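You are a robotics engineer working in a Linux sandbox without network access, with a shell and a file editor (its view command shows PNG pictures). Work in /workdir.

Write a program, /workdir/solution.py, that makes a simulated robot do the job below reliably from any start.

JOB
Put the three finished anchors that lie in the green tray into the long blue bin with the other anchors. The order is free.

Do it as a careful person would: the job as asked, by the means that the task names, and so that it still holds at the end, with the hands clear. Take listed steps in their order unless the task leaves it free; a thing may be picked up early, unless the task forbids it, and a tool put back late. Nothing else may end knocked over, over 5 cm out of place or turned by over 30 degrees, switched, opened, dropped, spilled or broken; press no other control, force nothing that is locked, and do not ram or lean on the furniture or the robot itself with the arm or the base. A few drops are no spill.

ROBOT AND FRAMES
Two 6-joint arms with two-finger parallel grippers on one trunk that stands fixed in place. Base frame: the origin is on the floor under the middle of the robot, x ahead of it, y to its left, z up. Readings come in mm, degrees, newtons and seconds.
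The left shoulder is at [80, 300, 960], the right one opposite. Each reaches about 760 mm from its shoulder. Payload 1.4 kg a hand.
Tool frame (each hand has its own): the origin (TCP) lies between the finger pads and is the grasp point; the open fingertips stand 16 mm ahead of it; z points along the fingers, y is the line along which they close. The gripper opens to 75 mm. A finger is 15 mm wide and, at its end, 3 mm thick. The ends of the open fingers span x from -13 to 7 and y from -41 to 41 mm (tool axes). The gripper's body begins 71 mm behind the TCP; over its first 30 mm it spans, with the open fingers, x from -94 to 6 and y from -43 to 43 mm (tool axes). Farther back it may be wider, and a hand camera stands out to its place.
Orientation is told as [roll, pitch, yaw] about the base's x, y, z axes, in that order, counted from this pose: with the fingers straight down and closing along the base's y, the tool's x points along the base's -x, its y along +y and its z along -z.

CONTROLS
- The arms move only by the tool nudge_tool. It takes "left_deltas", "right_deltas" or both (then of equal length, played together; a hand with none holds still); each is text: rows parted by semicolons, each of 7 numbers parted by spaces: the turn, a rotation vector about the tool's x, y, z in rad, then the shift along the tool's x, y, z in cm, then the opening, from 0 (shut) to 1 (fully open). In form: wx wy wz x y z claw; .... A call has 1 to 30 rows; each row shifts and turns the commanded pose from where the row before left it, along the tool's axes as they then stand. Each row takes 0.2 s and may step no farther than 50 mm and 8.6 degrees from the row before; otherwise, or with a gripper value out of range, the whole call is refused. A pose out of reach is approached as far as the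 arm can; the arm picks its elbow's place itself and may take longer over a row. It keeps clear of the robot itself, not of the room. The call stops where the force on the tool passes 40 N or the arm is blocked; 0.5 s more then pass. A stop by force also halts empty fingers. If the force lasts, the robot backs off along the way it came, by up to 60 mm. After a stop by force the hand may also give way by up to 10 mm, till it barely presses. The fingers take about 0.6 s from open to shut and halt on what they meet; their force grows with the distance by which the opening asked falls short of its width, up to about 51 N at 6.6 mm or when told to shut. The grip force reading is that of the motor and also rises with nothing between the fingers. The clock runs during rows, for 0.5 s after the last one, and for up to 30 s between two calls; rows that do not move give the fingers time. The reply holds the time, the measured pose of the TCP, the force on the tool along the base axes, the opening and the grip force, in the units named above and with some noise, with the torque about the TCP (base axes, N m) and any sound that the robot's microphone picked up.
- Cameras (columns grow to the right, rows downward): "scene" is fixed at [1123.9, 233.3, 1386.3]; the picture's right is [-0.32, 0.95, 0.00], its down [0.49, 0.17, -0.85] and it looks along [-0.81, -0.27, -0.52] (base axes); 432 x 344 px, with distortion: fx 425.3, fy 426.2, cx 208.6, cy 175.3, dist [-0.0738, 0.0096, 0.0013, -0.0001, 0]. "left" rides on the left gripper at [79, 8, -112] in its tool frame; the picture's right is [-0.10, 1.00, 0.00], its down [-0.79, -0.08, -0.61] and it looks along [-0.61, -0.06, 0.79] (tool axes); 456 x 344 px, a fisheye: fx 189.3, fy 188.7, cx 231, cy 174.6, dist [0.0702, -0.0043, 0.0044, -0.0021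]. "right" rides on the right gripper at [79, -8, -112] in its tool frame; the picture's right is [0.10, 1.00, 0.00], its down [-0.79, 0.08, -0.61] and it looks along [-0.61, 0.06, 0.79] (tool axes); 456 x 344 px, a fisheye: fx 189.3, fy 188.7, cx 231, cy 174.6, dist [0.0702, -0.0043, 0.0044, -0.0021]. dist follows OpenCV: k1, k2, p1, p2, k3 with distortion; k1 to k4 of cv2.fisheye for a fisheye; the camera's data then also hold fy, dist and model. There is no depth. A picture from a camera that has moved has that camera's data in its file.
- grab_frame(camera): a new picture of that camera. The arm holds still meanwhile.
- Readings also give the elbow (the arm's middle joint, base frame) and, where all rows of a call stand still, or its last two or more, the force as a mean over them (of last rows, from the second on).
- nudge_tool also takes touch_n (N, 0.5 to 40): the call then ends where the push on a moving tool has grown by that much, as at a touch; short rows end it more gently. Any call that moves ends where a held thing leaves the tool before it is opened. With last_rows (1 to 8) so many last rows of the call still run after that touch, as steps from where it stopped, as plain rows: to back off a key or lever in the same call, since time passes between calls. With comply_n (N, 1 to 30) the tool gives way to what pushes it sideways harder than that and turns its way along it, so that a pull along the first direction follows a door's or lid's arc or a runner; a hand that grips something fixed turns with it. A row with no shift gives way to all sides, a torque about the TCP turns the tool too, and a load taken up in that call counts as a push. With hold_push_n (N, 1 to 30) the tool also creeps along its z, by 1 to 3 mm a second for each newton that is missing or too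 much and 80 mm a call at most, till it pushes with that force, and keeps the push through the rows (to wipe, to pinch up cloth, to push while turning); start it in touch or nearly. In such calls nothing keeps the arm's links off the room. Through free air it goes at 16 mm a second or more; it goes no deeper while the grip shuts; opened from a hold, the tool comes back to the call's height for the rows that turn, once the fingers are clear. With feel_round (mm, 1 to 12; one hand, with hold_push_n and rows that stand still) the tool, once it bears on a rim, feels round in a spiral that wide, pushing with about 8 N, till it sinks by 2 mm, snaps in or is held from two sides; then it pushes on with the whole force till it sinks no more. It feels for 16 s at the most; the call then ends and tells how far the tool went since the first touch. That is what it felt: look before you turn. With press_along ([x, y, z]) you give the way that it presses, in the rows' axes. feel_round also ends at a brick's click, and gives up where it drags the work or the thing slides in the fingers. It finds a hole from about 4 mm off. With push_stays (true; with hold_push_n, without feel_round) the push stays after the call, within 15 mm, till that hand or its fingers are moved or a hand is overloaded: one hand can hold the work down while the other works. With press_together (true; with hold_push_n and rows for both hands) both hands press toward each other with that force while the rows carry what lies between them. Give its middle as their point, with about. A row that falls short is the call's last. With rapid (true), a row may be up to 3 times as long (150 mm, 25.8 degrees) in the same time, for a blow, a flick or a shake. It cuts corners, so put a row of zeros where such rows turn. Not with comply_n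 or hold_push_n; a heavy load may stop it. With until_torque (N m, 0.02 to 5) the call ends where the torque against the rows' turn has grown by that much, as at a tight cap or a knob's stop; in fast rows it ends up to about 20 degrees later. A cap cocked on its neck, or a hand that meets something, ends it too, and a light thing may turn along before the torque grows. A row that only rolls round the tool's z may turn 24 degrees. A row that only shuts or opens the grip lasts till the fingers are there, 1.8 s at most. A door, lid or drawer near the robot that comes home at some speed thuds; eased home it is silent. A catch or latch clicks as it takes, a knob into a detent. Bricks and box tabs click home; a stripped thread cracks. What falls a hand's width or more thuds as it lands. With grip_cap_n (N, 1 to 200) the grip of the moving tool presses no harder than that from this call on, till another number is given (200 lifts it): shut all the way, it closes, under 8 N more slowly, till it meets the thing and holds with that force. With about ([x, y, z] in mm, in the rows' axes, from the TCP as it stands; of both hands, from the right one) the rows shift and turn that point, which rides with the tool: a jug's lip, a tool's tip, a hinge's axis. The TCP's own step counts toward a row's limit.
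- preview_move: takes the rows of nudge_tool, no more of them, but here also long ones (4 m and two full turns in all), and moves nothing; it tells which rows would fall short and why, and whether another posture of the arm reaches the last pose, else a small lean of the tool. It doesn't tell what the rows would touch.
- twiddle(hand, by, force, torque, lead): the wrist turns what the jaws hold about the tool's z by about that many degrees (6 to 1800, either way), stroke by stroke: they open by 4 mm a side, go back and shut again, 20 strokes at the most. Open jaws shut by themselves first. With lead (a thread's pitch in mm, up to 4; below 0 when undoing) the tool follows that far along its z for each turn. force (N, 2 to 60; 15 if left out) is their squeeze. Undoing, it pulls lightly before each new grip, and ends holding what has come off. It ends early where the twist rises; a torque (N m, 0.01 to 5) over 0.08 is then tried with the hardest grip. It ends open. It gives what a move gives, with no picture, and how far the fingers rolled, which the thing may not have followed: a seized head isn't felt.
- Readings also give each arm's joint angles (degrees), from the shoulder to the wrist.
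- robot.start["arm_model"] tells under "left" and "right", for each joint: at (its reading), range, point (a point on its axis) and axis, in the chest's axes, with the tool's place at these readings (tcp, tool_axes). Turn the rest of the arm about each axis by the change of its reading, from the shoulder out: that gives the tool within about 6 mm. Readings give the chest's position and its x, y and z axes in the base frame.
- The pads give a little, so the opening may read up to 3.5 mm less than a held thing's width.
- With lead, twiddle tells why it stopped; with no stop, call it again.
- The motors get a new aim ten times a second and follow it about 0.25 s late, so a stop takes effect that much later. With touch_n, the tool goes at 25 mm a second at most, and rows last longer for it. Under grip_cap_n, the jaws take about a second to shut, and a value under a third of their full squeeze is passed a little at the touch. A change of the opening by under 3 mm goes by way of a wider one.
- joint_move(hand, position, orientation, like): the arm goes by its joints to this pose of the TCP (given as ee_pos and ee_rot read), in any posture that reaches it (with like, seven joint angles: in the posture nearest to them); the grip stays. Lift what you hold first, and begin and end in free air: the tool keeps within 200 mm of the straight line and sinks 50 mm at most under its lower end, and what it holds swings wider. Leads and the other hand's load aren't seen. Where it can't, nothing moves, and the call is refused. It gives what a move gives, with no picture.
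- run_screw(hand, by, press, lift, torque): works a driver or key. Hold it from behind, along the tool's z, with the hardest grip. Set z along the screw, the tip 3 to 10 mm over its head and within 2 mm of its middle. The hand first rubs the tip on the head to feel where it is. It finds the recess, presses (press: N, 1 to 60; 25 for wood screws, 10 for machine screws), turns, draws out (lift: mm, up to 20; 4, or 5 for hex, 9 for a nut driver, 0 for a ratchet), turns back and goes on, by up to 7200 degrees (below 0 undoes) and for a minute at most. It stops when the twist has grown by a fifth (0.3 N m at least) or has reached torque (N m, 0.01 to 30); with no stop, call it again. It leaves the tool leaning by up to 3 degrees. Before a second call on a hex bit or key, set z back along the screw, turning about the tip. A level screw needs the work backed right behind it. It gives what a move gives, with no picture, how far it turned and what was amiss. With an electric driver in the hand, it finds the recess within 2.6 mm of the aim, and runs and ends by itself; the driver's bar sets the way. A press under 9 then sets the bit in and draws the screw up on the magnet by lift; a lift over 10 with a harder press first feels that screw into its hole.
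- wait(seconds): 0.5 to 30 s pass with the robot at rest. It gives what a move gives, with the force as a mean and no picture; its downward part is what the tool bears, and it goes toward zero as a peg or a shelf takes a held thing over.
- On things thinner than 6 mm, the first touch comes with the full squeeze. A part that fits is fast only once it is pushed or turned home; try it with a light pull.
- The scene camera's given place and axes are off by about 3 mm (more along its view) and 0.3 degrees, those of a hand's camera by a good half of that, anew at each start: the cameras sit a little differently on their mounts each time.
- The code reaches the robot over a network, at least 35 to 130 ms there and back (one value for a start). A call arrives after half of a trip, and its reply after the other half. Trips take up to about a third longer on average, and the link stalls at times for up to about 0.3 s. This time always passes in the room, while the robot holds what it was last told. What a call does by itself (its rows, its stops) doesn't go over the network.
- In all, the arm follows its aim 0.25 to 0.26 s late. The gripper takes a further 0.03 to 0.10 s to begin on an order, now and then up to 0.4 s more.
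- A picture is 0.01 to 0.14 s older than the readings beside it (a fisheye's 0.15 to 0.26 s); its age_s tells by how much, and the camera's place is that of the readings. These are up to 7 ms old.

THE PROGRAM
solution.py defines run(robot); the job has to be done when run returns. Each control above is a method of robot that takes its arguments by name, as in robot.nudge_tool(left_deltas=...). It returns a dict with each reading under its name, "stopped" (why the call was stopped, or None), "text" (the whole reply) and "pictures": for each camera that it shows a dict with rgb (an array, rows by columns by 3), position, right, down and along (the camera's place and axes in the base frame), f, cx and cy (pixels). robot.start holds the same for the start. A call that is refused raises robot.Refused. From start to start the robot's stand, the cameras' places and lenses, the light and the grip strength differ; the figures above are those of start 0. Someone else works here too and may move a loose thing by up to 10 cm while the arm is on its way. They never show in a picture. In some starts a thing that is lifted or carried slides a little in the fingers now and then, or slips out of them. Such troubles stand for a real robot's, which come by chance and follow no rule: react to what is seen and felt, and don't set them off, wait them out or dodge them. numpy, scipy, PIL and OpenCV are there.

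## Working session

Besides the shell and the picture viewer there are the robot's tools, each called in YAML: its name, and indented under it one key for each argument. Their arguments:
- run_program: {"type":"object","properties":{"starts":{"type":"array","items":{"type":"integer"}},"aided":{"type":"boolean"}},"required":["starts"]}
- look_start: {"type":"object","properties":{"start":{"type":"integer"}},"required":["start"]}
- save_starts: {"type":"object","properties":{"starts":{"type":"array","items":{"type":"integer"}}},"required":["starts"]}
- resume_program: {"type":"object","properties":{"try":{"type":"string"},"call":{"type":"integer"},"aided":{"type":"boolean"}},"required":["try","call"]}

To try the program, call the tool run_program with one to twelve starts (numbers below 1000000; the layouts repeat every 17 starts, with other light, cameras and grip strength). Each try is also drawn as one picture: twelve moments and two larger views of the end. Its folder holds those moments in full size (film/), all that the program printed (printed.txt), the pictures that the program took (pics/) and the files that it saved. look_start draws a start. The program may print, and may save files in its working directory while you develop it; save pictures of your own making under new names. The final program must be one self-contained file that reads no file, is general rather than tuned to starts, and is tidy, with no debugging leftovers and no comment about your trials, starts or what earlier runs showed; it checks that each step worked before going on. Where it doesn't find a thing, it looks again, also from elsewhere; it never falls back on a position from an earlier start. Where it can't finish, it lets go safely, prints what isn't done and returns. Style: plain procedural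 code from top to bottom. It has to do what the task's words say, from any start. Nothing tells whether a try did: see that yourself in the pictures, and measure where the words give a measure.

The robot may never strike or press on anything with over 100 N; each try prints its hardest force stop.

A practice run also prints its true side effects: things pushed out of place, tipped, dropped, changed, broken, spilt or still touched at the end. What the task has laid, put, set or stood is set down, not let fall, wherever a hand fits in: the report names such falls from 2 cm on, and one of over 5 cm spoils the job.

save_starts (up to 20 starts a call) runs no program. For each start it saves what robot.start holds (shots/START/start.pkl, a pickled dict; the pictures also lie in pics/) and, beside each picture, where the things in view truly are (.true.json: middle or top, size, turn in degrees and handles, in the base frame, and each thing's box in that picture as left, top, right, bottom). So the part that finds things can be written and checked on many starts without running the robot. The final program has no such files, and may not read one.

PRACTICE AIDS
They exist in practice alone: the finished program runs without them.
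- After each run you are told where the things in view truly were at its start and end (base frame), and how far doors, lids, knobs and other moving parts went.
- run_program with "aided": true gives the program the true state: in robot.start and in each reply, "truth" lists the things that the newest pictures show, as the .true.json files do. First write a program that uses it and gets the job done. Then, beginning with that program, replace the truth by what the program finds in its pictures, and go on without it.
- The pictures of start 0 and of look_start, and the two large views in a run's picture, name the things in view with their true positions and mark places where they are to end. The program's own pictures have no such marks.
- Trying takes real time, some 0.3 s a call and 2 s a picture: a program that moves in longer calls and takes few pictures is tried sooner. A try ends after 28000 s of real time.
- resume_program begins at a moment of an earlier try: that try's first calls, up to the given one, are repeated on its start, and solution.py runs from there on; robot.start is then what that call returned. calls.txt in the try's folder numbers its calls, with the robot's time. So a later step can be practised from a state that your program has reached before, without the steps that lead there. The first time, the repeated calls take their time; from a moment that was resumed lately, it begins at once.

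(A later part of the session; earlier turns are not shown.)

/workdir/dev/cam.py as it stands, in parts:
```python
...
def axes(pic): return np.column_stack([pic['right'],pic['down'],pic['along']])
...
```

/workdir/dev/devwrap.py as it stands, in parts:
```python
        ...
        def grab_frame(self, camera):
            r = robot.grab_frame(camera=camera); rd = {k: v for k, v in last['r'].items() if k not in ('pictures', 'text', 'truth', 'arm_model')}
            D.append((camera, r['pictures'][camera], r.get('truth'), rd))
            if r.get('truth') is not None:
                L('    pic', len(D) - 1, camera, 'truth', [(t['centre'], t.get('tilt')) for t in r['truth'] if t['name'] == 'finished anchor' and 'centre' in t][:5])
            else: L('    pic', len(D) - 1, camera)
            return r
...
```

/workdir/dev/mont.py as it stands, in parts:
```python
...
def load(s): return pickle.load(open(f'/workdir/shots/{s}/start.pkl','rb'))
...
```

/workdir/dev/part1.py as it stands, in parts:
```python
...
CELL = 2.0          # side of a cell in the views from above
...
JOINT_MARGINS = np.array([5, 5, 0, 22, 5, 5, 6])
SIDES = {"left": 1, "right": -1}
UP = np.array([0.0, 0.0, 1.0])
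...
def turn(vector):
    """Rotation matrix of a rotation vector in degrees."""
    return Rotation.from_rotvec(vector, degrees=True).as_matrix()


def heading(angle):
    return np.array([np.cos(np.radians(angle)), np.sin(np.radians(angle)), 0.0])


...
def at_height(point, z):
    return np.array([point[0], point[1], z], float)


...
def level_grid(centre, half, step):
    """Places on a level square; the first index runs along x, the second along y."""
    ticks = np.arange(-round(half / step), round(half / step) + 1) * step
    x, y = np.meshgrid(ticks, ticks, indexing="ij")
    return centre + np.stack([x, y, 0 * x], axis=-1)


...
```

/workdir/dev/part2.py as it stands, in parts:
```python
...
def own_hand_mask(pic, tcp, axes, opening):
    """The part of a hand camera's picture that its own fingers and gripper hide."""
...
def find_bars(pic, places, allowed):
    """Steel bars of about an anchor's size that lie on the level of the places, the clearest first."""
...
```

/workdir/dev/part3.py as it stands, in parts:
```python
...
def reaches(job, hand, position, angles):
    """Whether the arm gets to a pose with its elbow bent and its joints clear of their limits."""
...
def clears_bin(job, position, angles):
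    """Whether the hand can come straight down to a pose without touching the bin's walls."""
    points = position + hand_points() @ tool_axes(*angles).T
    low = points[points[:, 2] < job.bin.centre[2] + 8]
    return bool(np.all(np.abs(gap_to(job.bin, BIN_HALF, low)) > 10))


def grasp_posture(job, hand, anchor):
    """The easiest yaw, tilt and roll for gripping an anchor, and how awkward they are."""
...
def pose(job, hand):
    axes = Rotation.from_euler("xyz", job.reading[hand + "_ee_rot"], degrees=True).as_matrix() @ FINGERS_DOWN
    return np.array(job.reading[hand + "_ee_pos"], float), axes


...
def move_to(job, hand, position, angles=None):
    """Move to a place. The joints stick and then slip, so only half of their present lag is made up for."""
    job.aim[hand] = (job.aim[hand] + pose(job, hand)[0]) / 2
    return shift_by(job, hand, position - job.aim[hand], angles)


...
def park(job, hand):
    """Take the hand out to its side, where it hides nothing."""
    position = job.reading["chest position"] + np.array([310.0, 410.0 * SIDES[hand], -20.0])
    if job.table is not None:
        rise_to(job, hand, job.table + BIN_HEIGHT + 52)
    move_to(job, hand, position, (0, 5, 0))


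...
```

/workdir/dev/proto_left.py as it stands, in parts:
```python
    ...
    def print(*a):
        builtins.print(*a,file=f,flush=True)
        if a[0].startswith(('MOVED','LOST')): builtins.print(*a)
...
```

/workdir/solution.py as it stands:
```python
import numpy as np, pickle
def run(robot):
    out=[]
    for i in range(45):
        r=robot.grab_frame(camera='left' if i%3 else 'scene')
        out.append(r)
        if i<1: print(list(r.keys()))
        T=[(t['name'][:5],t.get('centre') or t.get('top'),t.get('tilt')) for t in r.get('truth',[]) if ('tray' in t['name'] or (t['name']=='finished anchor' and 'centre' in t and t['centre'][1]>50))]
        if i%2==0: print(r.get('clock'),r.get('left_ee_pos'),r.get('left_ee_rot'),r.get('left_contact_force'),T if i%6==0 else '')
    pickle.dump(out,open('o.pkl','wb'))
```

View /workdir/dev/v.png

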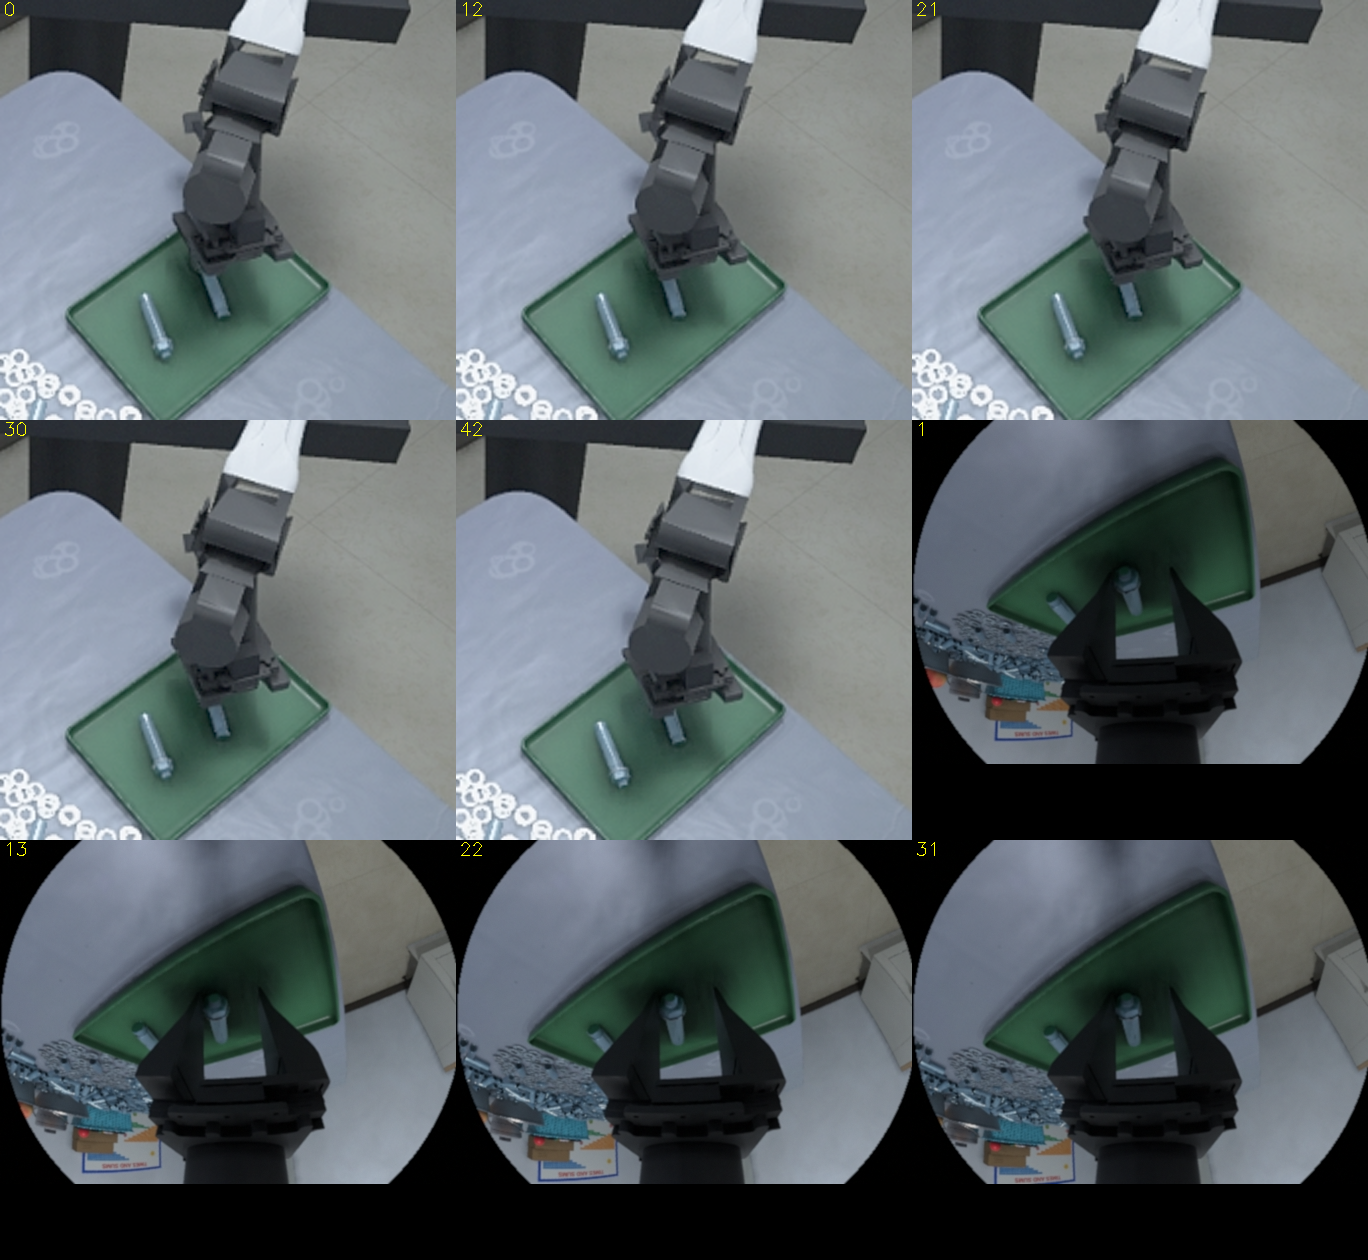

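```bash
cd /workdir/dev; cat > exp1.py <<'EOF'

def run(robot):
    import pickle
    job = SimpleNamespace(robot=robot, reading=robot.start, opening=dict.fromkeys(SIDES, 70), table=750.0)
    job.aim = {hand: pose(job, hand)[0] for hand in SIDES}
    park(job, 'right')
    out=[]
    def series(tag,n):
        for i in range(n):
            r=robot.grab_frame(camera='left'); p=dict(r['pictures']['left'])
            p['hidden']=own_hand_mask(p,*pose(job,'left'),job.reading['left_gripper_width'])
            out.append((tag,job.reading['clock'],p,r['truth'],{k:v for k,v in job.reading.items() if k.startswith('left') }))
            job.reading=robot.wait(seconds=0.6)
    T=[t for t in robot.start['truth'] if t['name']=='finished anchor' and t['centre'][1]>50]
    c=np.array(max(T,key=lambda t:t['centre'][0])['centre'],float)
    move_to(job,'left',np.array([450,200,910.]),(19,20,0))
    for x,tilt in ((-60,25),(-30,25),(-15,25),(0,25),(10,25),(-60,25),(10,25),(0,35),(0,45)):
        move_to(job,'left',at_height(c+x*heading(-20),850),(19,tilt,0)); series((x,tilt),7)
    pickle.dump(out,open('o.pkl','wb'))
EOF
cat part1.py part2.py part3.py exp1.py > ../solution.py
```

```text
(no output)
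```

run_program:
  starts: [22]
  aided: true

```text
start 22: the program ran to its end; ended at 92 s after 139 calls; force stops 0; side effects: none; picture: runs/014_start22/film.png
truly, at the start (base frame, mm): finished anchor middle [513.0, 197.0, 763.0], turned -134.0 degrees; finished anchor middle [552.0, 156.0, 763.0], turned 45.0 degrees; finished anchor middle [590.0, 108.0, 763.0], turned 98.0 degrees; finished anchor middle [469.0, -186.0, 781.0], turned 136.0 degrees; finished anchor middle [515.0, -228.0, 791.0], turned 95.0 degrees; finished anchor middle [512.0, -230.0, 773.0], turned -120.0 degrees; finished anchor middle [487.0, -174.0, 791.0], turned 1.0 degrees; finished anchor middle [529.0, -201.0, 798.0], turned 166.0 degrees; finished anchor middle [553.0, -245.0, 793.0], turned 6.0 degrees; finished anchor middle [490.0, -184.0, 763.0], turned -131.0 degrees; finished anchor middle [563.0, -228.0, 806.0], turned -134.0 degrees; finished anchor middle [500.0, -157.0, 784.0], turned 60.0 degrees; finished anchor middle [563.0, -236.0, 784.0], turned -164.0 degrees; finished anchor middle [549.0, -179.0, 806.0], turned 52.0 degrees; blue fabric bin middle [574.0, -226.0, 806.0], turned -135.0 degrees; finished anchor middle [589.0, -299.0, 798.0], turned -146.0 degrees
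truly, at the end (base frame, mm): finished anchor middle [513.0, 197.0, 763.0], turned -134.0 degrees; finished anchor middle [552.0, 156.0, 763.0], turned 45.0 degrees; finished anchor middle [590.0, 108.0, 763.0], turned 98.0 degrees; green checking tray middle [552.0, 156.0, 758.0], turned -135.0 degrees; washer middle [692.0, 87.0, 755.0], turned -99.0 degrees; washer middle [695.0, 65.0, 751.0], turned -90.0 degrees; washer middle [674.0, 26.0, 751.0], turned -89.0 degrees; washer middle [689.0, 43.0, 753.0], turned -132.0 degrees; washer middle [677.0, 24.0, 753.0], turned -91.0 degrees; hex nut middle [713.0, 97.0, 756.0], turned -80.0 degrees; washer middle [666.0, 4.0, 755.0], turned -113.0 degrees; washer middle [695.0, 42.0, 751.0], turned -108.0 degrees; washer middle [667.0, 1.0, 753.0], turned -99.0 degrees; washer middle [711.0, 57.0, 753.0], turned -83.0 degrees; washer middle [671.0, 1.0, 751.0], turned -129.0 degrees; washer middle [713.0, 57.0, 755.0], turned -104.0 degrees
```

```bash
cd /workdir/dev; cat > t13.py <<'EOF'
import pickle,sys,numpy as np
exec(open('part1.py').read()+open('part2.py').read())
np.set_printoptions(suppress=True,precision=1,linewidth=200)
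o=pickle.load(open(sys.argv[1]+'/o.pkl','rb'))
for tag,t,p,T,r in o:
    A=[np.array(a['centre'],float) for a in T if a['name']=='finished anchor' and 'centre' in a and a['centre'][1]>50]
    c=max(A,key=lambda a:a[0])
    places=level_grid(at_height(c,763),130,CELL)
    bars=find_bars(p,places,np.ones(places.shape[:2],bool))
    bars=[b for b in bars if b.score>0.6]
    s=''
    for a in sorted(A,key=lambda a:-a[0])[:2]:
        b=min(bars,key=lambda b:np.linalg.norm(b.centre-a),default=None)
        if b is not None: s+=f' err {(b.centre-a)[:2]} l{b.length:.0f}'
    print(tag,'%.1f'%t,r['left_ee_pos'],r['left_ee_rot'][1],'elb',r['left_joint angles'][3],s)
EOF
python t13.py ../runs/014_start22
```

```text
(-60, 25) 7.0 [537.3, 129.1, 858.0] -25.9 elb 70.0  err [-6.1  2.9] l72 err [-5.3  0. ] l69
(-60, 25) 8.2 [537.5, 128.8, 858.0] -25.9 elb 70.0  err [-8.4  4.7] l72 err [-7.8  1.8] l69
(-60, 25) 9.5 [537.5, 128.7, 858.0] -25.9 elb 70.0  err [-9.1  4.4] l73 err [-7.8  1.8] l70
(-60, 25) 10.7 [537.5, 128.6, 858.0] -26.0 elb 70.0  err [-9.3  4.3] l72 err [-7.9  1.9] l70
(-60, 25) 11.9 [537.5, 128.6, 857.9] -26.0 elb 70.0  err [-8.9  4.5] l72 err [-7.5  2.2] l69
(-60, 25) 13.1 [537.5, 128.6, 858.1] -26.0 elb 70.0  err [-9.4  4.4] l72 err [-7.6  2.3] l68
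(-60, 25) 14.3 [537.5, 128.6, 858.1] -26.0 elb 70.0  err [-9.1  4.3] l72 err [-7.5  2.3] l69
(-30, 25) 16.5 [563.9, 117.7, 854.8] -25.5 elb 53.9  err [-5.7  3.3] l72 err [-5.4  1.4] l70
(-30, 25) 17.7 [564.0, 117.7, 854.9] -25.5 elb 54.0  err [-5.8  3.4] l72 err [-5.   1.8] l70
(-30, 25) 18.9 [564.0, 117.7, 854.9] -25.5 elb 53.9  err [-5.7  3.4] l72 err [-5.1  1.8] l70
(-30, 25) 20.3 [564.0, 117.7, 854.8] -25.5 elb 53.9  err [-5.8  3.5] l72 err [-5.3  1.4] l70
(-30, 25) 21.5 [564.0, 117.7, 854.8] -25.5 elb 53.9  err [-5.8  3.5] l72 err [-5.   1.8] l69
(-30, 25) 22.7 [564.0, 117.6, 854.8] -25.5 elb 53.9  err [-5.7  3.4] l72 err [-5.   1.7] l69
(-30, 25) 23.9 [564.0, 117.6, 854.7] -25.5 elb 53.9  err [-5.8  3.4] l72 err [-5.   1.7] l70
(-15, 25) 25.9 [576.7, 112.1, 850.9] -25.0 elb 42.4  err [-7.6  3.1] l72 err [-7.2  1.2] l70
(-15, 25) 27.1 [580.0, 111.7, 854.9] -25.5 elb 41.7  err [-3.6  3.1] l73 err [-3.8  1.8] l71
(-15, 25) 28.4 [579.9, 111.8, 854.7] -25.5 elb 41.7  err [-3.7  3.2] l72 err [-4.2  1.5] l71
(-15, 25) 29.6 [579.8, 111.8, 854.6] -25.5 elb 41.7  err [-3.7  3.2] l73 err [-3.8  1.8] l71
(-15, 25) 30.8 [579.7, 111.8, 854.5] -25.5 elb 41.7  err [-4.1  2.9] l73 err [-3.8  1.8] l71
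(-15, 25) 32.0 [579.5, 111.9, 854.5] -25.5 elb 41.7  err [-3.7  3.2] l72 err [-3.8  1.8] l70
(-15, 25) 33.2 [579.4, 112.0, 854.4] -25.5 elb 41.7  err [-3.7  3.2] l72 err [-3.8  1.8] l71
(0, 25) 35.2 [585.7, 109.4, 842.7] -23.6 elb 24.7  err [-25.4   5.2] l66 err [-21.6   1.5] l67
(0, 25) 36.4 [586.2, 109.4, 836.3] -23.4 elb 24.0  err [-35.4   5.6] l61 err [-28.5   0.2] l63
(0, 25) 37.6 [584.6, 109.9, 833.8] -23.0 elb 24.5  err [7.6 2.2] l73 err [6.1 1.2] l73
(0, 25) 38.9 [584.5, 109.9, 833.8] -23.0 elb 24.5  err [7.5 2. ] l73 err [6.1 1.2] l72
(0, 25) 40.1 [584.5, 110.0, 833.9] -23.0 elb 24.5  err [7.9 2.2] l73 err [6.1 1.2] l72
(0, 25) 41.3 [584.5, 110.0, 833.9] -23.0 elb 24.5  err [7.6 2.1] l73 err [6.2 1.2] l72
(0, 25) 42.5 [584.5, 110.0, 834.0] -23.0 elb 24.6  err [8.  2.1] l73 err [6.1 1.2] l72
(10, 25) 44.5 [596.9, 104.9, 849.3] -25.7 elb 19.8  err [-6.7  1.1] l71 err [-5.2 -1.5] l70
(10, 25) 45.7 [598.1, 104.2, 850.0] -26.0 elb 20.2  err [10.2 -0.4] l74 err [ 8.6 -0.6] l72
(10, 25) 46.9 [598.1, 104.2, 850.0] -26.0 elb 20.2  err [10.1 -0.4] l74 err [ 8.9 -0.3] l72
(10, 25) 48.1 [598.0, 104.3, 849.9] -26.0 elb 20.3  err [10.6 -0.1] l74 err [ 9.  -0.4] l72
(10, 25) 49.3 [598.0, 104.3, 849.9] -26.0 elb 20.3  err [10.1 -0.3] l74 err [ 9.  -0.4] l72
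(10, 25) 50.5 [598.0, 104.3, 849.9] -26.0 elb 20.3  err [10.1 -0.3] l74 err [ 9.  -0.4] l72
(10, 25) 51.8 [598.0, 104.3, 849.9] -26.0 elb 20.3  err [10.1 -0.3] l74 err [ 8.6 -0.8] l73
(-60, 25) 54.6 [542.6, 126.8, 861.6] -27.4 elb 71.4  err [47.8 86.7] l105 err [-45.4  46. ] l91
(-60, 25) 55.9 [537.2, 128.8, 855.8] -26.4 elb 72.0  err [74. 86.] l76 err [112.  38.] l76
(-60, 25) 57.1 [536.9, 128.9, 855.5] -26.4 elb 72.1  err [50.1 -1.3] l91 err [39.3  2.6] l81
(-60, 25) 58.3 [539.1, 128.0, 858.1] -26.8 elb 71.6  err [-9.2  5.3] l71 err [-7.9  2.6] l68
(-60, 25) 59.5 [539.2, 128.0, 858.1] -26.8 elb 71.6  err [-9.6  4.9] l71 err [-7.7  2.5] l68
(-60, 25) 60.7 [539.3, 127.9, 858.2] -26.8 elb 71.5  err [-9.6  5. ] l71 err [-7.5  2.9] l68
(-60, 25) 61.9 [539.3, 127.9, 858.2] -26.8 elb 71.5  err [-9.6  5.1] l71 err [-7.9  2.6] l68
(10, 25) 64.3 [589.9, 107.1, 847.7] -24.4 elb 19.4  err [-37.9   7.4] l65 err [-33.4   4. ] l65
(10, 25) 65.5 [584.7, 109.3, 827.9] -22.5 elb 16.9  err [-70.4   7.7] l52 err [-32.4 -40.3] l52
(10, 25) 66.7 [588.3, 107.9, 831.4] -23.3 elb 17.0  err [-52.    6.3] l58 err [-43.1   0.1] l58
(10, 25) 68.0 [587.1, 108.5, 829.4] -23.0 elb 17.5  err [-0.6  2.2] l72 err [-0.4  0.4] l70
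(10, 25) 69.2 [587.1, 108.5, 829.4] -23.0 elb 17.5  err [8.8 1.5] l73 err [7.4 1.2] l73
(10, 25) 70.4 [587.1, 108.5, 829.5] -23.0 elb 17.5  err [8.7 1.5] l74 err [7.4 1.2] l73
(10, 25) 71.6 [587.1, 108.6, 829.6] -23.0 elb 17.5  err [8.8 1.4] l73 err [7.4 1.2] l73
(0, 35) 73.8 [591.7, 107.7, 855.1] -36.8 elb 62.1  err [44.9 40.7] l84 err [31.6 34.4] l97
(0, 35) 75.0 [591.3, 107.7, 863.3] -37.4 elb 62.9  err [49.7 99. ] l101 err [87.7 51. ] l101
(0, 35) 76.2 [587.2, 109.5, 856.9] -36.4 elb 62.9  err [58.2 56.5] l99 err [34.8 48.2] l98
(0, 35) 77.4 [588.2, 108.8, 858.4] -36.6 elb 62.7  err [ 9.4 -1.1] l75 err [ 6.8 -1.4] l72
(0, 35) 78.6 [589.2, 108.6, 859.6] -36.7 elb 62.5  err [-5.6  0.3] l70 err [-5.4 -2. ] l69
(0, 35) 79.8 [589.3, 108.5, 859.6] -36.7 elb 62.5  err [-5.5  0.2] l71 err [-5.  -1.7] l69
(0, 35) 81.1 [589.3, 108.4, 859.6] -36.7 elb 62.4  err [-5.6  0.3] l71 err [-5.1 -1.6] l69
(0, 45) 83.2 [586.6, 110.3, 840.5] -43.8 elb 73.1  err [8.3 2.9] l76 err [4.  1.2] l71
(0, 45) 84.5 [587.1, 110.3, 841.4] -44.0 elb 73.2  err [-6.   0.1] l68 err [-5.9 -4. ] l66
(0, 45) 85.7 [587.1, 110.3, 841.4] -44.0 elb 73.2  err [-5.6  0.2] l68 err [-5.6 -3.8] l66
(0, 45) 86.9 [587.0, 110.2, 841.4] -44.0 elb 73.2  err [-5.5  0.2] l67 err [-5.6 -3.8] l66
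(0, 45) 88.1 [587.0, 110.2, 841.5] -44.0 elb 73.2  err [-5.5  0.1] l68 err [-5.4 -3.5] l66
(0, 45) 89.3 [587.0, 110.2, 841.5] -44.0 elb 73.2  err [-5.6  0.3] l68 err [-5.9 -4. ] l66
(0, 45) 90.5 [586.9, 110.2, 841.5] -44.0 elb 73.2  err [-5.6  0.2] l68 err [-5.7 -3.7] l66
```

```bash
cd /workdir/dev; cat > t14.py <<'EOF'
import glob,re,sys
for d in sorted(glob.glob('/workdir/runs/%s_start*'%sys.argv[1])):
    cur='start'; out=[]; m=999
    for l in open(d+'/log.txt'):
        if l.startswith('== ') and not l.startswith('== feel'):
            if m<999: out.append(f'{cur}:{m:.0f}')
            w=l.split(); cur=w[1][:4]+('_'+w[2][0] if len(w)>2 else ''); m=999
            if w[1]=='lay_in_bin': cur='BIN'
        elif l.startswith('      .'): m=min(m,float(re.search(r'q \S+ (\S+)',l)[1]))
    print(d.split('/')[-1],' '.join(out))
EOF
python t14.py 012; python - <<'EOF'
import pickle,glob,numpy as np
s=pickle.load(open('/workdir/shots/5/start.pkl','rb'))
for k,v in s['arm_model']['left'].items(): print(k,v)
for n in (0,1,2,3,4,5,6,7,8,17,18,19):
    import json
    f=glob.glob(f'/workdir/shots/{n}/pics/*scene*.true.json') or glob.glob(f'/workdir/shots/{n}/*scene*.true.json')
    T=json.load(open(f[0])); T=T if isinstance(T,list) else T.get('things',T)
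    print(n,[(t['centre'][:2],t.get('turn')) for t in T if t['name']=='finished anchor' and 'centre' in t and t['centre'][1]>50])
EOF
```

```text
012_start18 start:107 pick_l:36 lay__l:74 pick_r:66 BIN:62 pick_l:86 lay__l:74 pick_r:64 BIN:62 pick_l:67 lay__l:72 pick_r:60 BIN:56
012_start19 start:107 pick_l:53 lay__l:53 pick_r:51 BIN:27 pick_l:23 lay__l:83 pick_r:54 BIN:30 pick_l:22 lay__l:50 pick_r:53 BIN:25
012_start20 start:107 pick_l:67 lay__l:62 pick_r:52 BIN:47 pick_l:19 lay__l:76 pick_r:54 BIN:35 pick_l:32 lay__l:61 pick_r:48 BIN:39
012_start21 start:107 pick_l:32 lay__l:72 pick_r:64 BIN:65 pick_l:85 lay__l:71 pick_r:62 BIN:64 pick_l:68 lay__l:69 pick_r:61 BIN:58
012_start22 start:107 pick_l:52 lay__l:56 pick_r:60 BIN:40 pick_l:16 lay__l:66 pick_r:57 BIN:37 pick_l:16 pick_l:33 pick_l:29 lay__l:94 pick_r:56 BIN:37
012_start23 start:107 pick_l:76 lay__l:72 pick_r:51 BIN:55 pick_l:16 lay__l:70 pick_r:50 BIN:38 pick_l:49 lay__l:69 pick_r:48 BIN:16
012_start24 start:107 pick_l:85 lay__l:71 pick_r:69 BIN:60 pick_l:26 lay__l:71 pick_r:64 BIN:58 pick_l:65 lay__l:68 pick_r:59 BIN:53
012_start25 start:107 pick_l:46 lay__l:55 pick_r:57 BIN:37 pick_l:20 lay__l:82 pick_r:58 BIN:36 pick_l:25 lay__l:51 pick_r:52 BIN:37
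at [-0.25, 26.58, 0.0, 92.61, 61.79, 90.52, -0.21]
range [[-148.0, 173.0], [-88.0, 118.0], [0.0, 0.0], [2.0, 175.0], [-88.0, 88.0], [2.0, 178.0], [-118.0, 118.0]]
point [[60.0, 300.0, -40.9], [80.0, 300.1, 0.0], [80.0, 300.1, 0.0], [198.1, 300.6, 236.1], [441.3, 301.6, 169.0], [479.5, 301.8, 94.3], [439.4, 302.0, 59.7]]
axis [[0.0, 0.0, -1.0], [-0.0044, 1.0, 0.0], [0.0, 0.0, 0.0], [-0.0044, 1.0, 0.0], [-0.0044, 1.0, 0.0], [0.9998, 0.0044, -0.0171], [0.0171, -0.009, 0.9998]]
slides [False, False, False, False, False, False, False]
tcp [393.2, 303.1, -70.5]
tool_axes [[-0.9999, -0.0007, 0.0171], [-0.0005, 1.0, 0.009], [-0.0171, 0.009, -0.9998]]
0 [([477.0, 232.0], None), ([517.0, 191.0], None), ([554.0, 143.0], None)]
1 [([442.0, 197.0], None), ([481.0, 156.0], None), ([519.0, 108.0], None)]
2 [([513.0, 197.0], None), ([552.0, 156.0], None), ([590.0, 108.0], None)]
3 [([477.0, 232.0], None), ([517.0, 191.0], None), ([554.0, 143.0], None)]
4 [([442.0, 197.0], None), ([481.0, 156.0], None), ([519.0, 108.0], None)]
5 [([513.0, 197.0], None), ([552.0, 156.0], None), ([590.0, 108.0], None)]
6 [([477.0, 232.0], None), ([517.0, 191.0], None), ([554.0, 143.0], None)]
7 [([442.0, 197.0], None), ([481.0, 156.0], None), ([519.0, 108.0], None)]
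8 [([513.0, 197.0], None), ([552.0, 156.0], None), ([590.0, 108.0], None)]
17 [([477.0, 232.0], None), ([517.0, 191.0], None), ([554.0, 143.0], None)]
18 [([442.0, 197.0], None), ([481.0, 156.0], None), ([519.0, 108.0], None)]
19 [([513.0, 197.0], None), ([552.0, 156.0], None), ([590.0, 108.0], None)]
```

```bash
cd /workdir; grep -h "survey  ->" runs/012_start*/log.txt | grep "> <.*> <" | cut -c1-170; awk '/== lay_in_bin/{n++} n==3' runs/012_start23/log.txt | head -48 | cut -c1-170
```

```text
  > survey  -> [<[510.8 110.  758.3] y21 l75 s0.97> <[435.7 200.1 758.3] y-42 l82 s0.95> <[474.2 158.2 758.3] y43 l79 s0.95>]
  > survey  -> [<[435.5 200.4 758.3] y-42 l81 s0.95> <[475.7 157.4 758.3] y44 l78 s0.95> <[626.9 122.3 758.3] y-63 l97 s0.61>]
  > survey  -> [<[583.9 105.5 769.7] y20 l79 s0.96> <[509.9 195.1 769.7] y-37 l85 s0.79> <[548.2 152.7 769.7] y38 l85 s0.88>]
  > survey  -> [<[489.3 222.7 769.5] y-39 l85 s0.88> <[563.1 132.6 769.5] y19 l77 s0.87> <[529.8 181.3 769.5] y36 l82 s0.82>]
  > survey  -> [<[512.8 105.5 758.6] y20 l76 s0.96> <[436.7 195.5 758.6] y-43 l78 s0.96> <[476.1 153.6 758.6] y43 l79 s0.95>]
  > survey  -> [<[513.5 196.8 759.6] y-43 l83 s0.98> <[589.1 106.2 759.6] y21 l78 s0.96> <[553.5 154.8 759.6] y43 l79 s0.94>]
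  > survey  -> [<[474.6 235.8 760.5] y-43 l81 s0.97> <[552.1 142.7 760.5] y20 l79 s0.90> <[516.9 193.3 760.5] y42 l80 s0.86>]
  > survey  -> [<[514.7 102.7 757. ] y21 l76 s0.96> <[439.3 192.9 757. ] y-44 l77 s0.93> <[478.7 150.9 757. ] y44 l74 s0.92>]
  > survey  -> [<[595.6 105.3 763.8] y20 l77 s0.94> <[521.7 195.7 763.8] y-39 l87 s0.91> <[560.  153.4 763.8] y37 l82 s0.85>]
== lay_in_bin 
  > bin_posture  8.2 -> [20.0 [-45.0 10 0]]
      . r 313.6 [388.6, 9.9, 895.4] [-2.3, -8.2, -1.6] F [-1.8, -0.8, -4.2] w 12.9 T -1.86 q 46.8 57.2 aim [392.  17. 911.]  
      . r 314.5 [388.6, 9.8, 906.9] [-2.1, -8.4, -1.6] F [-4.9, -3.4, -3.8] w 12.9 T -1.92 q 46.6 54.8 aim [392.  17. 920.]  
      . r 316.7 [482.4, -143.5, 909.8] [0.7, -9.4, -45.2] F [5.0, 2.6, 0.5] w 12.9 T 0.43 q 42.1 62.0 aim [ 486. -142.  911.]  
    pic 27 right
  > fit_rim pic box[ 537.4 -192.7  858.5] yaw -45 lean 0.0 [15 15 8] -> box[ 532.5 -200.   851.6] yaw -48 lean 3.2
      . r 318.3 [547.4, -214.4, 902.0] [0.3, -9.4, -45.8] F [-5.9, -0.1, -1.3] w 12.9 T -0.96 q 60.9 29.5 aim [ 553. -213.  901.]  
      . r 319.4 [554.1, -213.4, 865.9] [1.2, -10.0, -45.9] F [-14.1, -1.8, -2.4] w 12.9 T -2.53 q 59.2 41.0 aim [ 553. -213.  861.]  
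  > hover_over_bin  -> 855.6
== feel_down  right 780.6
      . r 320.2 [554.9, -213.3, 863.8] [1.2, -10.0, -45.9] F [-6.0, -1.0, -0.2] w 12.9 T -0.76 q 59.4 41.0 aim [ 553. -213.  858.]  
      . r 321.0 [555.2, -212.7, 860.9] [1.3, -10.1, -45.9] F [-7.6, -1.5, -0.4] w 12.9 T -0.99 q 59.2 42.3 aim [ 553. -213.  855.]  
      . r 321.9 [555.4, -213.3, 858.2] [1.4, -10.1, -45.9] F [7.2, 1.4, 0.3] w 12.9 T 0.78 q 59.0 43.1 aim [ 553. -213.  852.]  
      . r 322.7 [555.3, -213.8, 855.3] [1.4, -10.1, -46.0] F [6.7, 1.5, 0.0] w 12.9 T 0.59 q 58.9 43.9 aim [ 553. -213.  849.]  
      . r 323.6 [555.1, -213.5, 853.6] [1.3, -10.1, -45.9] F [-2.5, 0.4, 0.7] w 12.9 T 0.05 q 59.2 43.8 aim [ 553. -213.  846.]  
      . r 324.4 [557.0, -213.3, 852.9] [1.6, -10.3, -46.0] F [-0.5, -0.2, 0.1] w 12.9 T -0.03 q 59.2 44.1 aim [ 553. -213.  843.]  
      . r 325.2 [556.9, -213.7, 848.9] [1.4, -10.2, -46.0] F [-1.6, 0.3, 0.8] w 12.9 T 0.17 q 59.5 44.3 aim [ 553. -213.  840.]  
      . r 326.1 [557.3, -213.7, 845.6] [1.4, -10.2, -46.0] F [3.9, 0.8, 1.5] w 12.9 T 1.10 q 59.7 44.8 aim [ 553. -213.  837.]  
      . r 326.9 [556.9, -213.8, 840.7] [1.5, -10.2, -46.0] F [0.7, 0.8, 1.3] w 12.9 T 0.69 q 59.5 46.2 aim [ 553. -213.  834.]  
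      . r 327.7 [557.0, -213.6, 838.6] [1.4, -10.2, -46.0] F [-2.0, 0.3, 1.6] w 12.9 T 0.52 q 59.7 46.4 aim [ 553. -213.  831.]  
      . r 328.6 [560.3, -212.3, 836.8] [2.3, -10.6, -46.1] F [9.1, 1.9, 1.1] w 12.9 T 1.62 q 59.5 47.2 aim [ 553. -213.  828.]  
      . r 329.4 [561.9, -211.7, 834.3] [2.8, -10.8, -46.1] F [2.6, 1.5, 1.5] w 12.9 T 1.10 q 59.4 47.9 aim [ 553. -213.  825.]  
      . r 330.3 [563.0, -211.4, 832.6] [3.1, -10.9, -46.2] F [4.8, 0.7, 1.7] w 12.9 T 1.42 q 59.3 48.5 aim [ 553. -213.  822.]  
      . r 331.1 [562.6, -211.5, 830.8] [3.1, -10.9, -46.2] F [5.3, 0.8, 2.4] w 12.9 T 1.93 q 59.2 49.0 aim [ 553. -213.  819.]  
      . r 331.9 [562.7, -211.4, 830.3] [3.1, -10.9, -46.2] F [5.7, 0.6, 3.8] w 12.9 T 2.75 q 59.2 49.3 aim [ 553. -213.  816.]  
      . r 332.8 [562.6, -211.0, 830.1] [3.3, -11.1, -46.1] F [12.0, 1.2, 5.1] w 12.9 T 4.13 q 58.9 49.7 aim [ 553. -213.  813.]  
      . r 333.6 [563.0, -211.4, 829.5] [3.5, -11.2, -46.2] F [6.6, 1.4, 6.0] w 12.9 T 3.89 q 58.5 50.7 aim [ 553. -213.  810.]  
  > feel_down  right 780.6 -> True
      . r 334.9 [562.7, -211.1, 828.8] [3.4, -11.2, -46.0] F [2.8, 0.0, 4.3] w 13.6 T 2.52 q 58.7 50.6 aim [ 553. -213.  810.]  
== feel_down  right 780.6
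      . r 335.9 [562.7, -212.0, 828.2] [3.6, -11.3, -46.1] F [-1.4, 0.3, 5.5] w 13.6 T 2.68 q 58.3 51.3 aim [ 553. -213.  807.]  
      . r 336.9 [562.8, -211.5, 828.1] [3.6, -11.4, -46.0] F [7.6, 0.8, 8.1] w 13.6 T 5.05 q 58.3 51.4 aim [ 553. -213.  804.]  
      . r 337.8 [563.1, -211.7, 827.2] [3.6, -11.4, -46.1] F [3.0, 1.5, 6.7] w 13.9 T 3.73 q 58.3 51.5 aim [ 553. -213.  801.]  
      . r 338.6 [562.9, -211.9, 825.9] [3.7, -11.4, -46.1] F [-0.1, -0.4, 7.6] w 13.9 T 3.81 q 58.3 51.9 aim [ 553. -213.  798.]  
  > feel_down  right 780.6 -> True
      . r 339.6 [561.9, -212.0, 823.1] [3.5, -11.4, -46.1] F [-0.5, 0.3, 5.2] w 27.7 T 2.50 q 58.2 52.7 aim [ 553. -213.  798.]  
      . r 341.3 [555.2, -213.1, 899.7] [0.9, -9.5, -45.6] F [-1.7, -0.2, 1.1] w 27.6 T 0.39 q 67.8 16.3 aim [ 553. -213.  906.]  
      . r 342.1 [556.3, -213.0, 897.2] [0.9, -9.5, -45.6] F [3.0, 1.4, -1.3] w 27.6 T -0.54 q 68.4 15.7 aim [ 553. -213.  909.]  
      . r 342.9 [555.9, -213.0, 905.8] [1.5, -9.9, -45.7] F [2.8, 0.2, -0.4] w 27.6 T -0.04 q 66.5 17.4 aim [ 553. -213.  914.]  
  > lay_in_bin  -> None
      . r 346.2 [313.1, -409.8, 931.8] [0.0, -4.1, -0.1] F [3.2, -0.3, 0.0] w 27.6 T 0.09 q 7.1 107.4 aim [ 310. -410.  940.]  
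== survey 
    pic 28 scene
  > find_tray pic 749.5 -> box[516.8 191.4 760.7] yaw -45 lean 0.0
  > fit_rim pic box[ 536.7 -192.7  858.5] yaw -46 lean 0.0 [40 40 0.1] -> box[ 537.6 -192.6  858.5] yaw -45 lean 0.0
  > find_bin pic 749.5 -> box[ 537.6 -192.6  858.5] yaw -45 lean 0.0
  > find_bars pic -> [<[458.8 297.4 760.5] y46 l112 s0.46>]
```

```bash
cd /workdir; cat runs/012_start18/printed.txt;  grep -n "survey  ->\|== pick\|find_bars pic.*758.3" runs/012_start18/log.txt | cut -c1-250; awk '/== lay_in_bin/{n++} n==1' runs/012_start18/log.txt | head -48 | cut -c1-170 | tail -28; python - <<'EOF'
import pickle
for n in range(0,34,3):
    s=pickle.load(open(f'/workdir/shots/{n}/start.pkl','rb')); print(n,s['chest position'],s['chest axes'][0])
EOF
```

```text
Done: 3 anchors set down in the bin, 0 slipped into it.
12:  > find_bars pic -> [<[510.8 110.  758.3] y21 l75 s0.97> <[435.7 200.1 758.3] y-42 l82 s0.95> <[474.2 158.2 758.3] y43 l79 s0.95> <[626.9 121.3 758.3] y-65 l97 s0.51>]
13:  > survey  -> [<[510.8 110.  758.3] y21 l75 s0.97> <[435.7 200.1 758.3] y-42 l82 s0.95> <[474.2 158.2 758.3] y43 l79 s0.95>]
19:== pick  left <[510.8 110.  758.3] y21 l75 s0.97>
82:== pick  right <[370.4  17.  764.2] y1 l76 s0.95>
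92:  > find_bars pic -> [<[385.4  10.6 758.3] y-5 l79 s0.92>]
167:  > find_bars pic -> [<[435.5 200.4 758.3] y-42 l81 s0.95> <[475.7 157.4 758.3] y44 l78 s0.95> <[626.9 122.3 758.3] y-63 l97 s0.61>]
168:  > survey  -> [<[435.5 200.4 758.3] y-42 l81 s0.95> <[475.7 157.4 758.3] y44 l78 s0.95> <[626.9 122.3 758.3] y-63 l97 s0.61>]
174:== pick  left <[435.5 200.4 758.3] y-42 l81 s0.95>
235:== pick  right <[373.8  15.7 763.4] y-0 l74 s0.95>
316:  > find_bars pic -> [<[476.7 158.2 758.3] y43 l79 s0.94> <[625.8 124.8 758.3] y-63 l99 s0.61>]
317:  > survey  -> [<[476.7 158.2 758.3] y43 l79 s0.94>]
323:== pick  left <[476.7 158.2 758.3] y43 l79 s0.94>
384:== pick  right <[383.4  16.4 764. ] y0 l73 s0.94>
467:  > find_bars pic -> [<[625.8 124.8 758.3] y-63 l99 s0.60>]
468:  > survey  -> []
      . r 86.2 [468.6, -195.8, 840.0] [1.7, -10.4, -46.0] F [-0.1, -0.5, 1.3] w 13.0 T 0.46 q 36.8 87.0 aim [ 466. -195.  834.]  
      . r 87.0 [467.9, -195.7, 837.0] [1.7, -10.4, -46.0] F [-2.4, 0.1, 1.8] w 13.0 T 0.40 q 36.9 87.6 aim [ 466. -195.  831.]  
      . r 87.7 [468.0, -196.2, 835.3] [1.7, -10.4, -46.0] F [3.4, 1.3, 1.8] w 13.0 T 1.09 q 37.1 87.7 aim [ 466. -195.  828.]  
      . r 88.5 [466.7, -196.1, 834.0] [1.5, -10.3, -45.9] F [-1.3, 0.4, 2.6] w 13.0 T 0.87 q 37.1 87.9 aim [ 466. -195.  825.]  
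      . r 89.3 [465.4, -196.5, 832.0] [1.2, -10.2, -45.8] F [0.1, 0.3, 2.1] w 13.0 T 0.76 q 37.2 88.2 aim [ 466. -195.  822.]  
      . r 90.1 [466.1, -196.8, 829.4] [1.4, -10.3, -45.8] F [-0.8, -0.1, 3.6] w 13.0 T 1.33 q 37.4 88.5 aim [ 466. -195.  819.]  
      . r 90.8 [466.0, -195.9, 829.0] [1.4, -10.3, -45.7] F [-2.4, -0.8, 5.4] w 13.0 T 1.72 q 37.5 88.5 aim [ 466. -195.  816.]  
      . r 91.6 [465.7, -197.5, 827.7] [1.4, -10.3, -45.7] F [-0.4, -0.1, 4.8] w 13.0 T 1.87 q 37.5 88.9 aim [ 466. -195.  813.]  
      . r 92.4 [465.7, -198.1, 826.9] [1.4, -10.3, -45.7] F [-2.1, -0.8, 6.3] w 13.0 T 2.17 q 37.5 89.0 aim [ 466. -195.  810.]  
      . r 93.2 [465.8, -198.1, 826.5] [1.5, -10.3, -45.6] F [-1.1, 0.5, 7.7] w 13.0 T 2.93 q 37.5 89.1 aim [ 466. -195.  807.]  
      . r 94.0 [466.1, -198.0, 825.9] [1.5, -10.3, -45.6] F [-2.6, -0.2, 8.1] w 13.0 T 2.90 q 37.5 89.2 aim [ 466. -195.  804.]  
  > feel_down  right 781.2 -> True
      . r 95.2 [466.0, -197.6, 825.3] [1.5, -10.3, -45.3] F [-1.3, 0.4, 7.3] w 13.9 T 2.70 q 37.6 89.3 aim [ 466. -195.  804.]  
== feel_down  right 781.2
      . r 96.5 [466.8, -198.1, 822.2] [1.7, -10.7, -45.4] F [-2.6, -0.7, 6.3] w 13.9 T 2.08 q 37.8 89.8 aim [ 466. -195.  801.]  
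      . r 97.3 [467.7, -196.9, 817.6] [1.8, -10.5, -45.4] F [-1.6, -0.1, 7.3] w 14.0 T 2.71 q 38.4 89.8 aim [ 466. -195.  798.]  
      . r 98.1 [468.2, -196.7, 817.2] [2.0, -10.5, -45.5] F [-0.8, 0.1, 7.7] w 13.9 T 2.97 q 38.5 89.9 aim [ 466. -195.  795.]  
      . r 98.8 [468.7, -196.1, 816.6] [2.1, -10.6, -45.6] F [0.1, 0.0, 9.6] w 14.0 T 3.89 q 38.4 90.0 aim [ 466. -195.  792.]  
      . r 99.6 [469.2, -195.9, 816.2] [2.2, -10.6, -45.6] F [-1.5, -0.5, 10.3] w 14.0 T 3.90 q 38.5 90.0 aim [ 466. -195.  789.]  
  > feel_down  right 781.2 -> True
      . r 100.6 [468.0, -196.2, 807.4] [1.7, -10.3, -45.6] F [-0.4, 0.8, 7.0] w 27.9 T 2.61 q 39.6 90.3 aim [ 466. -195.  789.]  
      . r 102.2 [465.5, -196.9, 899.2] [0.6, -9.7, -45.4] F [-2.7, -1.9, -2.1] w 27.9 T -0.97 q 34.0 77.6 aim [ 466. -195.  906.]  
      . r 103.0 [466.0, -196.9, 904.5] [0.7, -9.8, -45.4] F [-1.2, -0.9, -2.9] w 27.9 T -1.19 q 33.9 76.7 aim [ 466. -195.  910.]  
  > lay_in_bin  -> None
      . r 105.8 [313.4, -410.3, 939.7] [0.0, -5.8, -0.3] F [3.8, -1.2, 1.3] w 27.9 T 0.46 q 5.5 107.3 aim [ 310. -410.  940.]  
== survey 
    pic 11 scene
  > find_tray pic 747.3 -> box[475.1 160.1 758.5] yaw -45 lean 0.0
0 [0.1, -0.1, 960.0] [1.0, 0.0, 0.0]
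3 [0.0, -0.1, 960.2] [1.0, 0.0, 0.0]
6 [-0.1, -0.1, 959.8] [1.0, 0.0, 0.0]
9 [-0.0, 0.1, 960.0] [1.0, 0.0, 0.0]
12 [0.0, -0.0, 960.1] [1.0, 0.0, 0.0]
15 [0.1, 0.2, 960.0] [1.0, 0.0, 0.0]
18 [-0.1, 0.1, 960.2] [1.0, 0.0, 0.0]
21 [0.0, 0.0, 959.9] [1.0, 0.0, 0.0]
24 [0.0, 0.3, 959.8] [1.0, 0.0, 0.0]
27 [-0.1, 0.0, 960.1] [1.0, 0.0, 0.0]
30 [-0.2, -0.0, 960.1] [1.0, 0.0, 0.0]
33 [0.0, 0.0, 960.0] [1.0, 0.0, 0.0]
```

```bash
cd /workdir/dev; cat > t15.py <<'EOF'
import pickle,sys,time,numpy as np
exec(open('part1.py').read()+open('part2.py').read()+open('part3.py').read()+open('part4.py').read())
np.set_printoptions(suppress=True,precision=1,linewidth=200)
JOINT_MARGINS[3]=43
s=pickle.load(open('/workdir/shots/5/start.pkl','rb'))
job=SimpleNamespace(robot=SimpleNamespace(start=s),reading=s,level={'left':750,'right':750},table=750,stowed=0)
for name,d in (('A',(0,0)),('B',(-35,-35)),('C',(35,-35))):
    d=np.array([*d,0.])
    job.bin=SimpleNamespace(centre=np.array([539,-191,859.])+d,axes=turn([0,0,-45]))
    for c,y in (((477,232),-43),((517,191),43),((554,143),20)):
        a=SimpleNamespace(centre=np.array([*c,761.])+d,yaw=y); t=time.time()
        print(name,a.centre,grasp_posture(job,'left',a),'%.1fs'%(time.time()-t))
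    for along in (-75,-55,-35,-15,5,20):
        ok=[(l,r) for l in (0,10,20,30) for r in (0,10,20,-10) if clears_bin(job,job.bin.centre+along*job.bin.axes[:,0]-55*UP,(-45,l,r)) and all(reaches(job,'right',job.bin.centre+along*job.bin.axes[:,0]+z*UP,(-45,l,r)) for z in (-60,45))]
        print('   bin',along,ok)
EOF
python t15.py
```

```text
A [477. 232. 761.] ((-43, 10, 0), 0.0) 0.0s
A [517. 191. 761.] ((43, 10, 0), 0.0) 0.0s
A [554. 143. 761.] ((20, 20, 0), 10.0) 0.1s
   bin -75 [(0, 0), (10, 0), (20, 0), (30, 0)]
   bin -55 [(10, 0), (20, 0), (30, 0)]
   bin -35 [(10, 0), (20, 0)]
   bin -15 []
   bin 5 [(20, 0)]
   bin 20 [(20, 0)]
B [442. 197. 761.] ((-43, 10, 0), 0.0) 0.0s
B [482. 156. 761.] ((43, 10, 0), 0.0) 0.0s
B [519. 108. 761.] ((20, 10, 0), 0.0) 0.0s
   bin -75 [(0, 0), (10, 0), (20, 0), (30, 0)]
   bin -55 [(0, 0), (10, 0), (20, 0), (30, 0)]
   bin -35 [(0, 0), (10, 0), (20, 0)]
   bin -15 [(0, 0), (10, 0)]
   bin 5 [(0, 0), (10, 0), (20, 0)]
   bin 20 [(10, 0), (20, 0)]
C [512. 197. 761.] ((-43, 10, 0), 0.0) 0.0s
C [552. 156. 761.] ((43, 20, 0), 10.0) 0.1s
C [589. 108. 761.] ((20, 30, 0), 20.0) 0.3s
   bin -75 [(10, 0), (20, 0), (30, 0)]
   bin -55 [(20, 0), (30, 0)]
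   bin -35 [(20, 0)]
   bin -15 []
   bin 5 []
   bin 20 []
```

```bash
cd /workdir/dev; sed -i 's/-55\*UP/-45*UP/; s/for z in (-60,45)/for z in (-45,48)/; s/for r in (0,10,20,-10)/for r in (0,10,15,20,-10)/' t15.py; python t15.py | grep bin; cat > t16.py <<'EOF'
import json,glob,numpy as np,sys
exec(open('part1.py').read())
np.set_printoptions(suppress=True,precision=0,linewidth=200)
for n in (0,1,2,3):
    T=[]
    for f in glob.glob(f'/workdir/shots/{n}/**/*.true.json',recursive=True):
        t=json.load(open(f)); T+= t if isinstance(t,list) else t.get('things')
    b=[t for t in T if 'bin' in t['name']][0]
    c=np.array(b.get('centre') or b['top']); 
    A={tuple(t['centre']) for t in T if t['name']=='finished anchor' and 'centre' in t and t['centre'][1]<50}
    print(n,c,sorted([tuple(np.r_[((np.array(a)-c)@turn([0,0,-45]))[:2],a[2]].round().astype(int).tolist()) for a in A]))
EOF
python t16.py
```

```text
   bin -75 [(0, 0), (0, 10), (0, 15), (10, 0), (10, 10), (10, 15), (20, 0), (20, 10), (30, 0)]
   bin -55 [(0, 10), (0, 15), (10, 0), (10, 10), (10, 15), (20, 0), (20, 10), (30, 0)]
   bin -35 [(0, 10), (0, 15), (10, 0), (10, 10), (10, 15), (20, 0), (20, 10)]
   bin -15 [(0, 10), (0, 15), (10, 10), (10, 15), (20, 0)]
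   bin 5 [(0, 15), (10, 10), (10, 15), (20, 0), (20, 10)]
   bin 20 [(0, 15), (10, 10), (10, 15), (20, 10), (30, 0)]
   bin -75 [(0, 0), (0, 10), (0, 15), (10, 0), (10, 10), (10, 15), (10, -10), (20, 0), (20, 10), (20, -10), (30, 0)]
   bin -55 [(0, 0), (0, 10), (0, 15), (10, 0), (10, 10), (10, 15), (10, -10), (20, 0), (20, 10), (20, -10), (30, 0)]
   bin -35 [(0, 0), (0, 10), (0, 15), (10, 0), (10, 10), (10, 15), (10, -10), (20, 0), (20, 10), (20, -10)]
   bin -15 [(0, 0), (0, 10), (0, 15), (10, 0), (10, 10), (10, 15), (20, 0)]
   bin 5 [(0, 0), (0, 10), (0, 15), (10, 0), (10, 10), (10, 15), (20, 0), (20, 10), (20, -10)]
   bin 20 [(0, 10), (0, 15), (10, 0), (10, 10), (10, 15), (20, 0), (20, 10), (20, -10), (30, 0)]
   bin -75 [(0, 10), (0, 15), (10, 10), (10, 15), (20, 0), (20, 10), (30, 0)]
   bin -55 [(0, 10), (0, 15), (10, 10), (10, 15), (20, 0), (20, 10), (30, 0)]
   bin -35 [(0, 15), (10, 10), (10, 15), (20, 0), (20, 10)]
   bin -15 [(10, 10), (10, 15)]
   bin 5 [(10, 15), (20, 10)]
   bin 20 [(20, 10), (30, 0)]
0 [ 539. -191.  806.] [(-103, -47, 781), (-99, -24, 791), (-95, 25, 805), (-51, 16, 806), (-41, -44, 791), (-7, -8, 806), (-1, -28, 793), (46, -11, 788), (47, -13, 809), (61, -41, 798), (116, -21, 786)]
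1 [ 503. -226.  806.] [(-103, -46, 781), (-98, -24, 791), (-51, 16, 806), (-49, -14, 798), (-41, -47, 773), (-40, -43, 791), (-6, -8, 806), (-1, -28, 793), (-1, -15, 784), (46, -11, 788), (48, -13, 809), (62, -41, 798)]
2 [ 574. -226.  754.] [(-103, -46, 781), (-101, -4, 784), (-98, -25, 791), (-89, -30, 763), (-49, -14, 798), (-41, -47, 773), (-40, -43, 791), (-13, -22, 774), (-6, -9, 806), (-2, -30, 763), (-1, -28, 793), (-1, -15, 784)]
3 [ 539. -191.  754.] [(-103, -47, 781), (-99, -24, 791), (-49, -14, 798), (-41, -47, 773), (-41, -44, 791), (-7, -8, 806), (-1, -28, 793), (-1, -14, 784), (47, -13, 809), (54, -40, 763), (61, -41, 798)]
```

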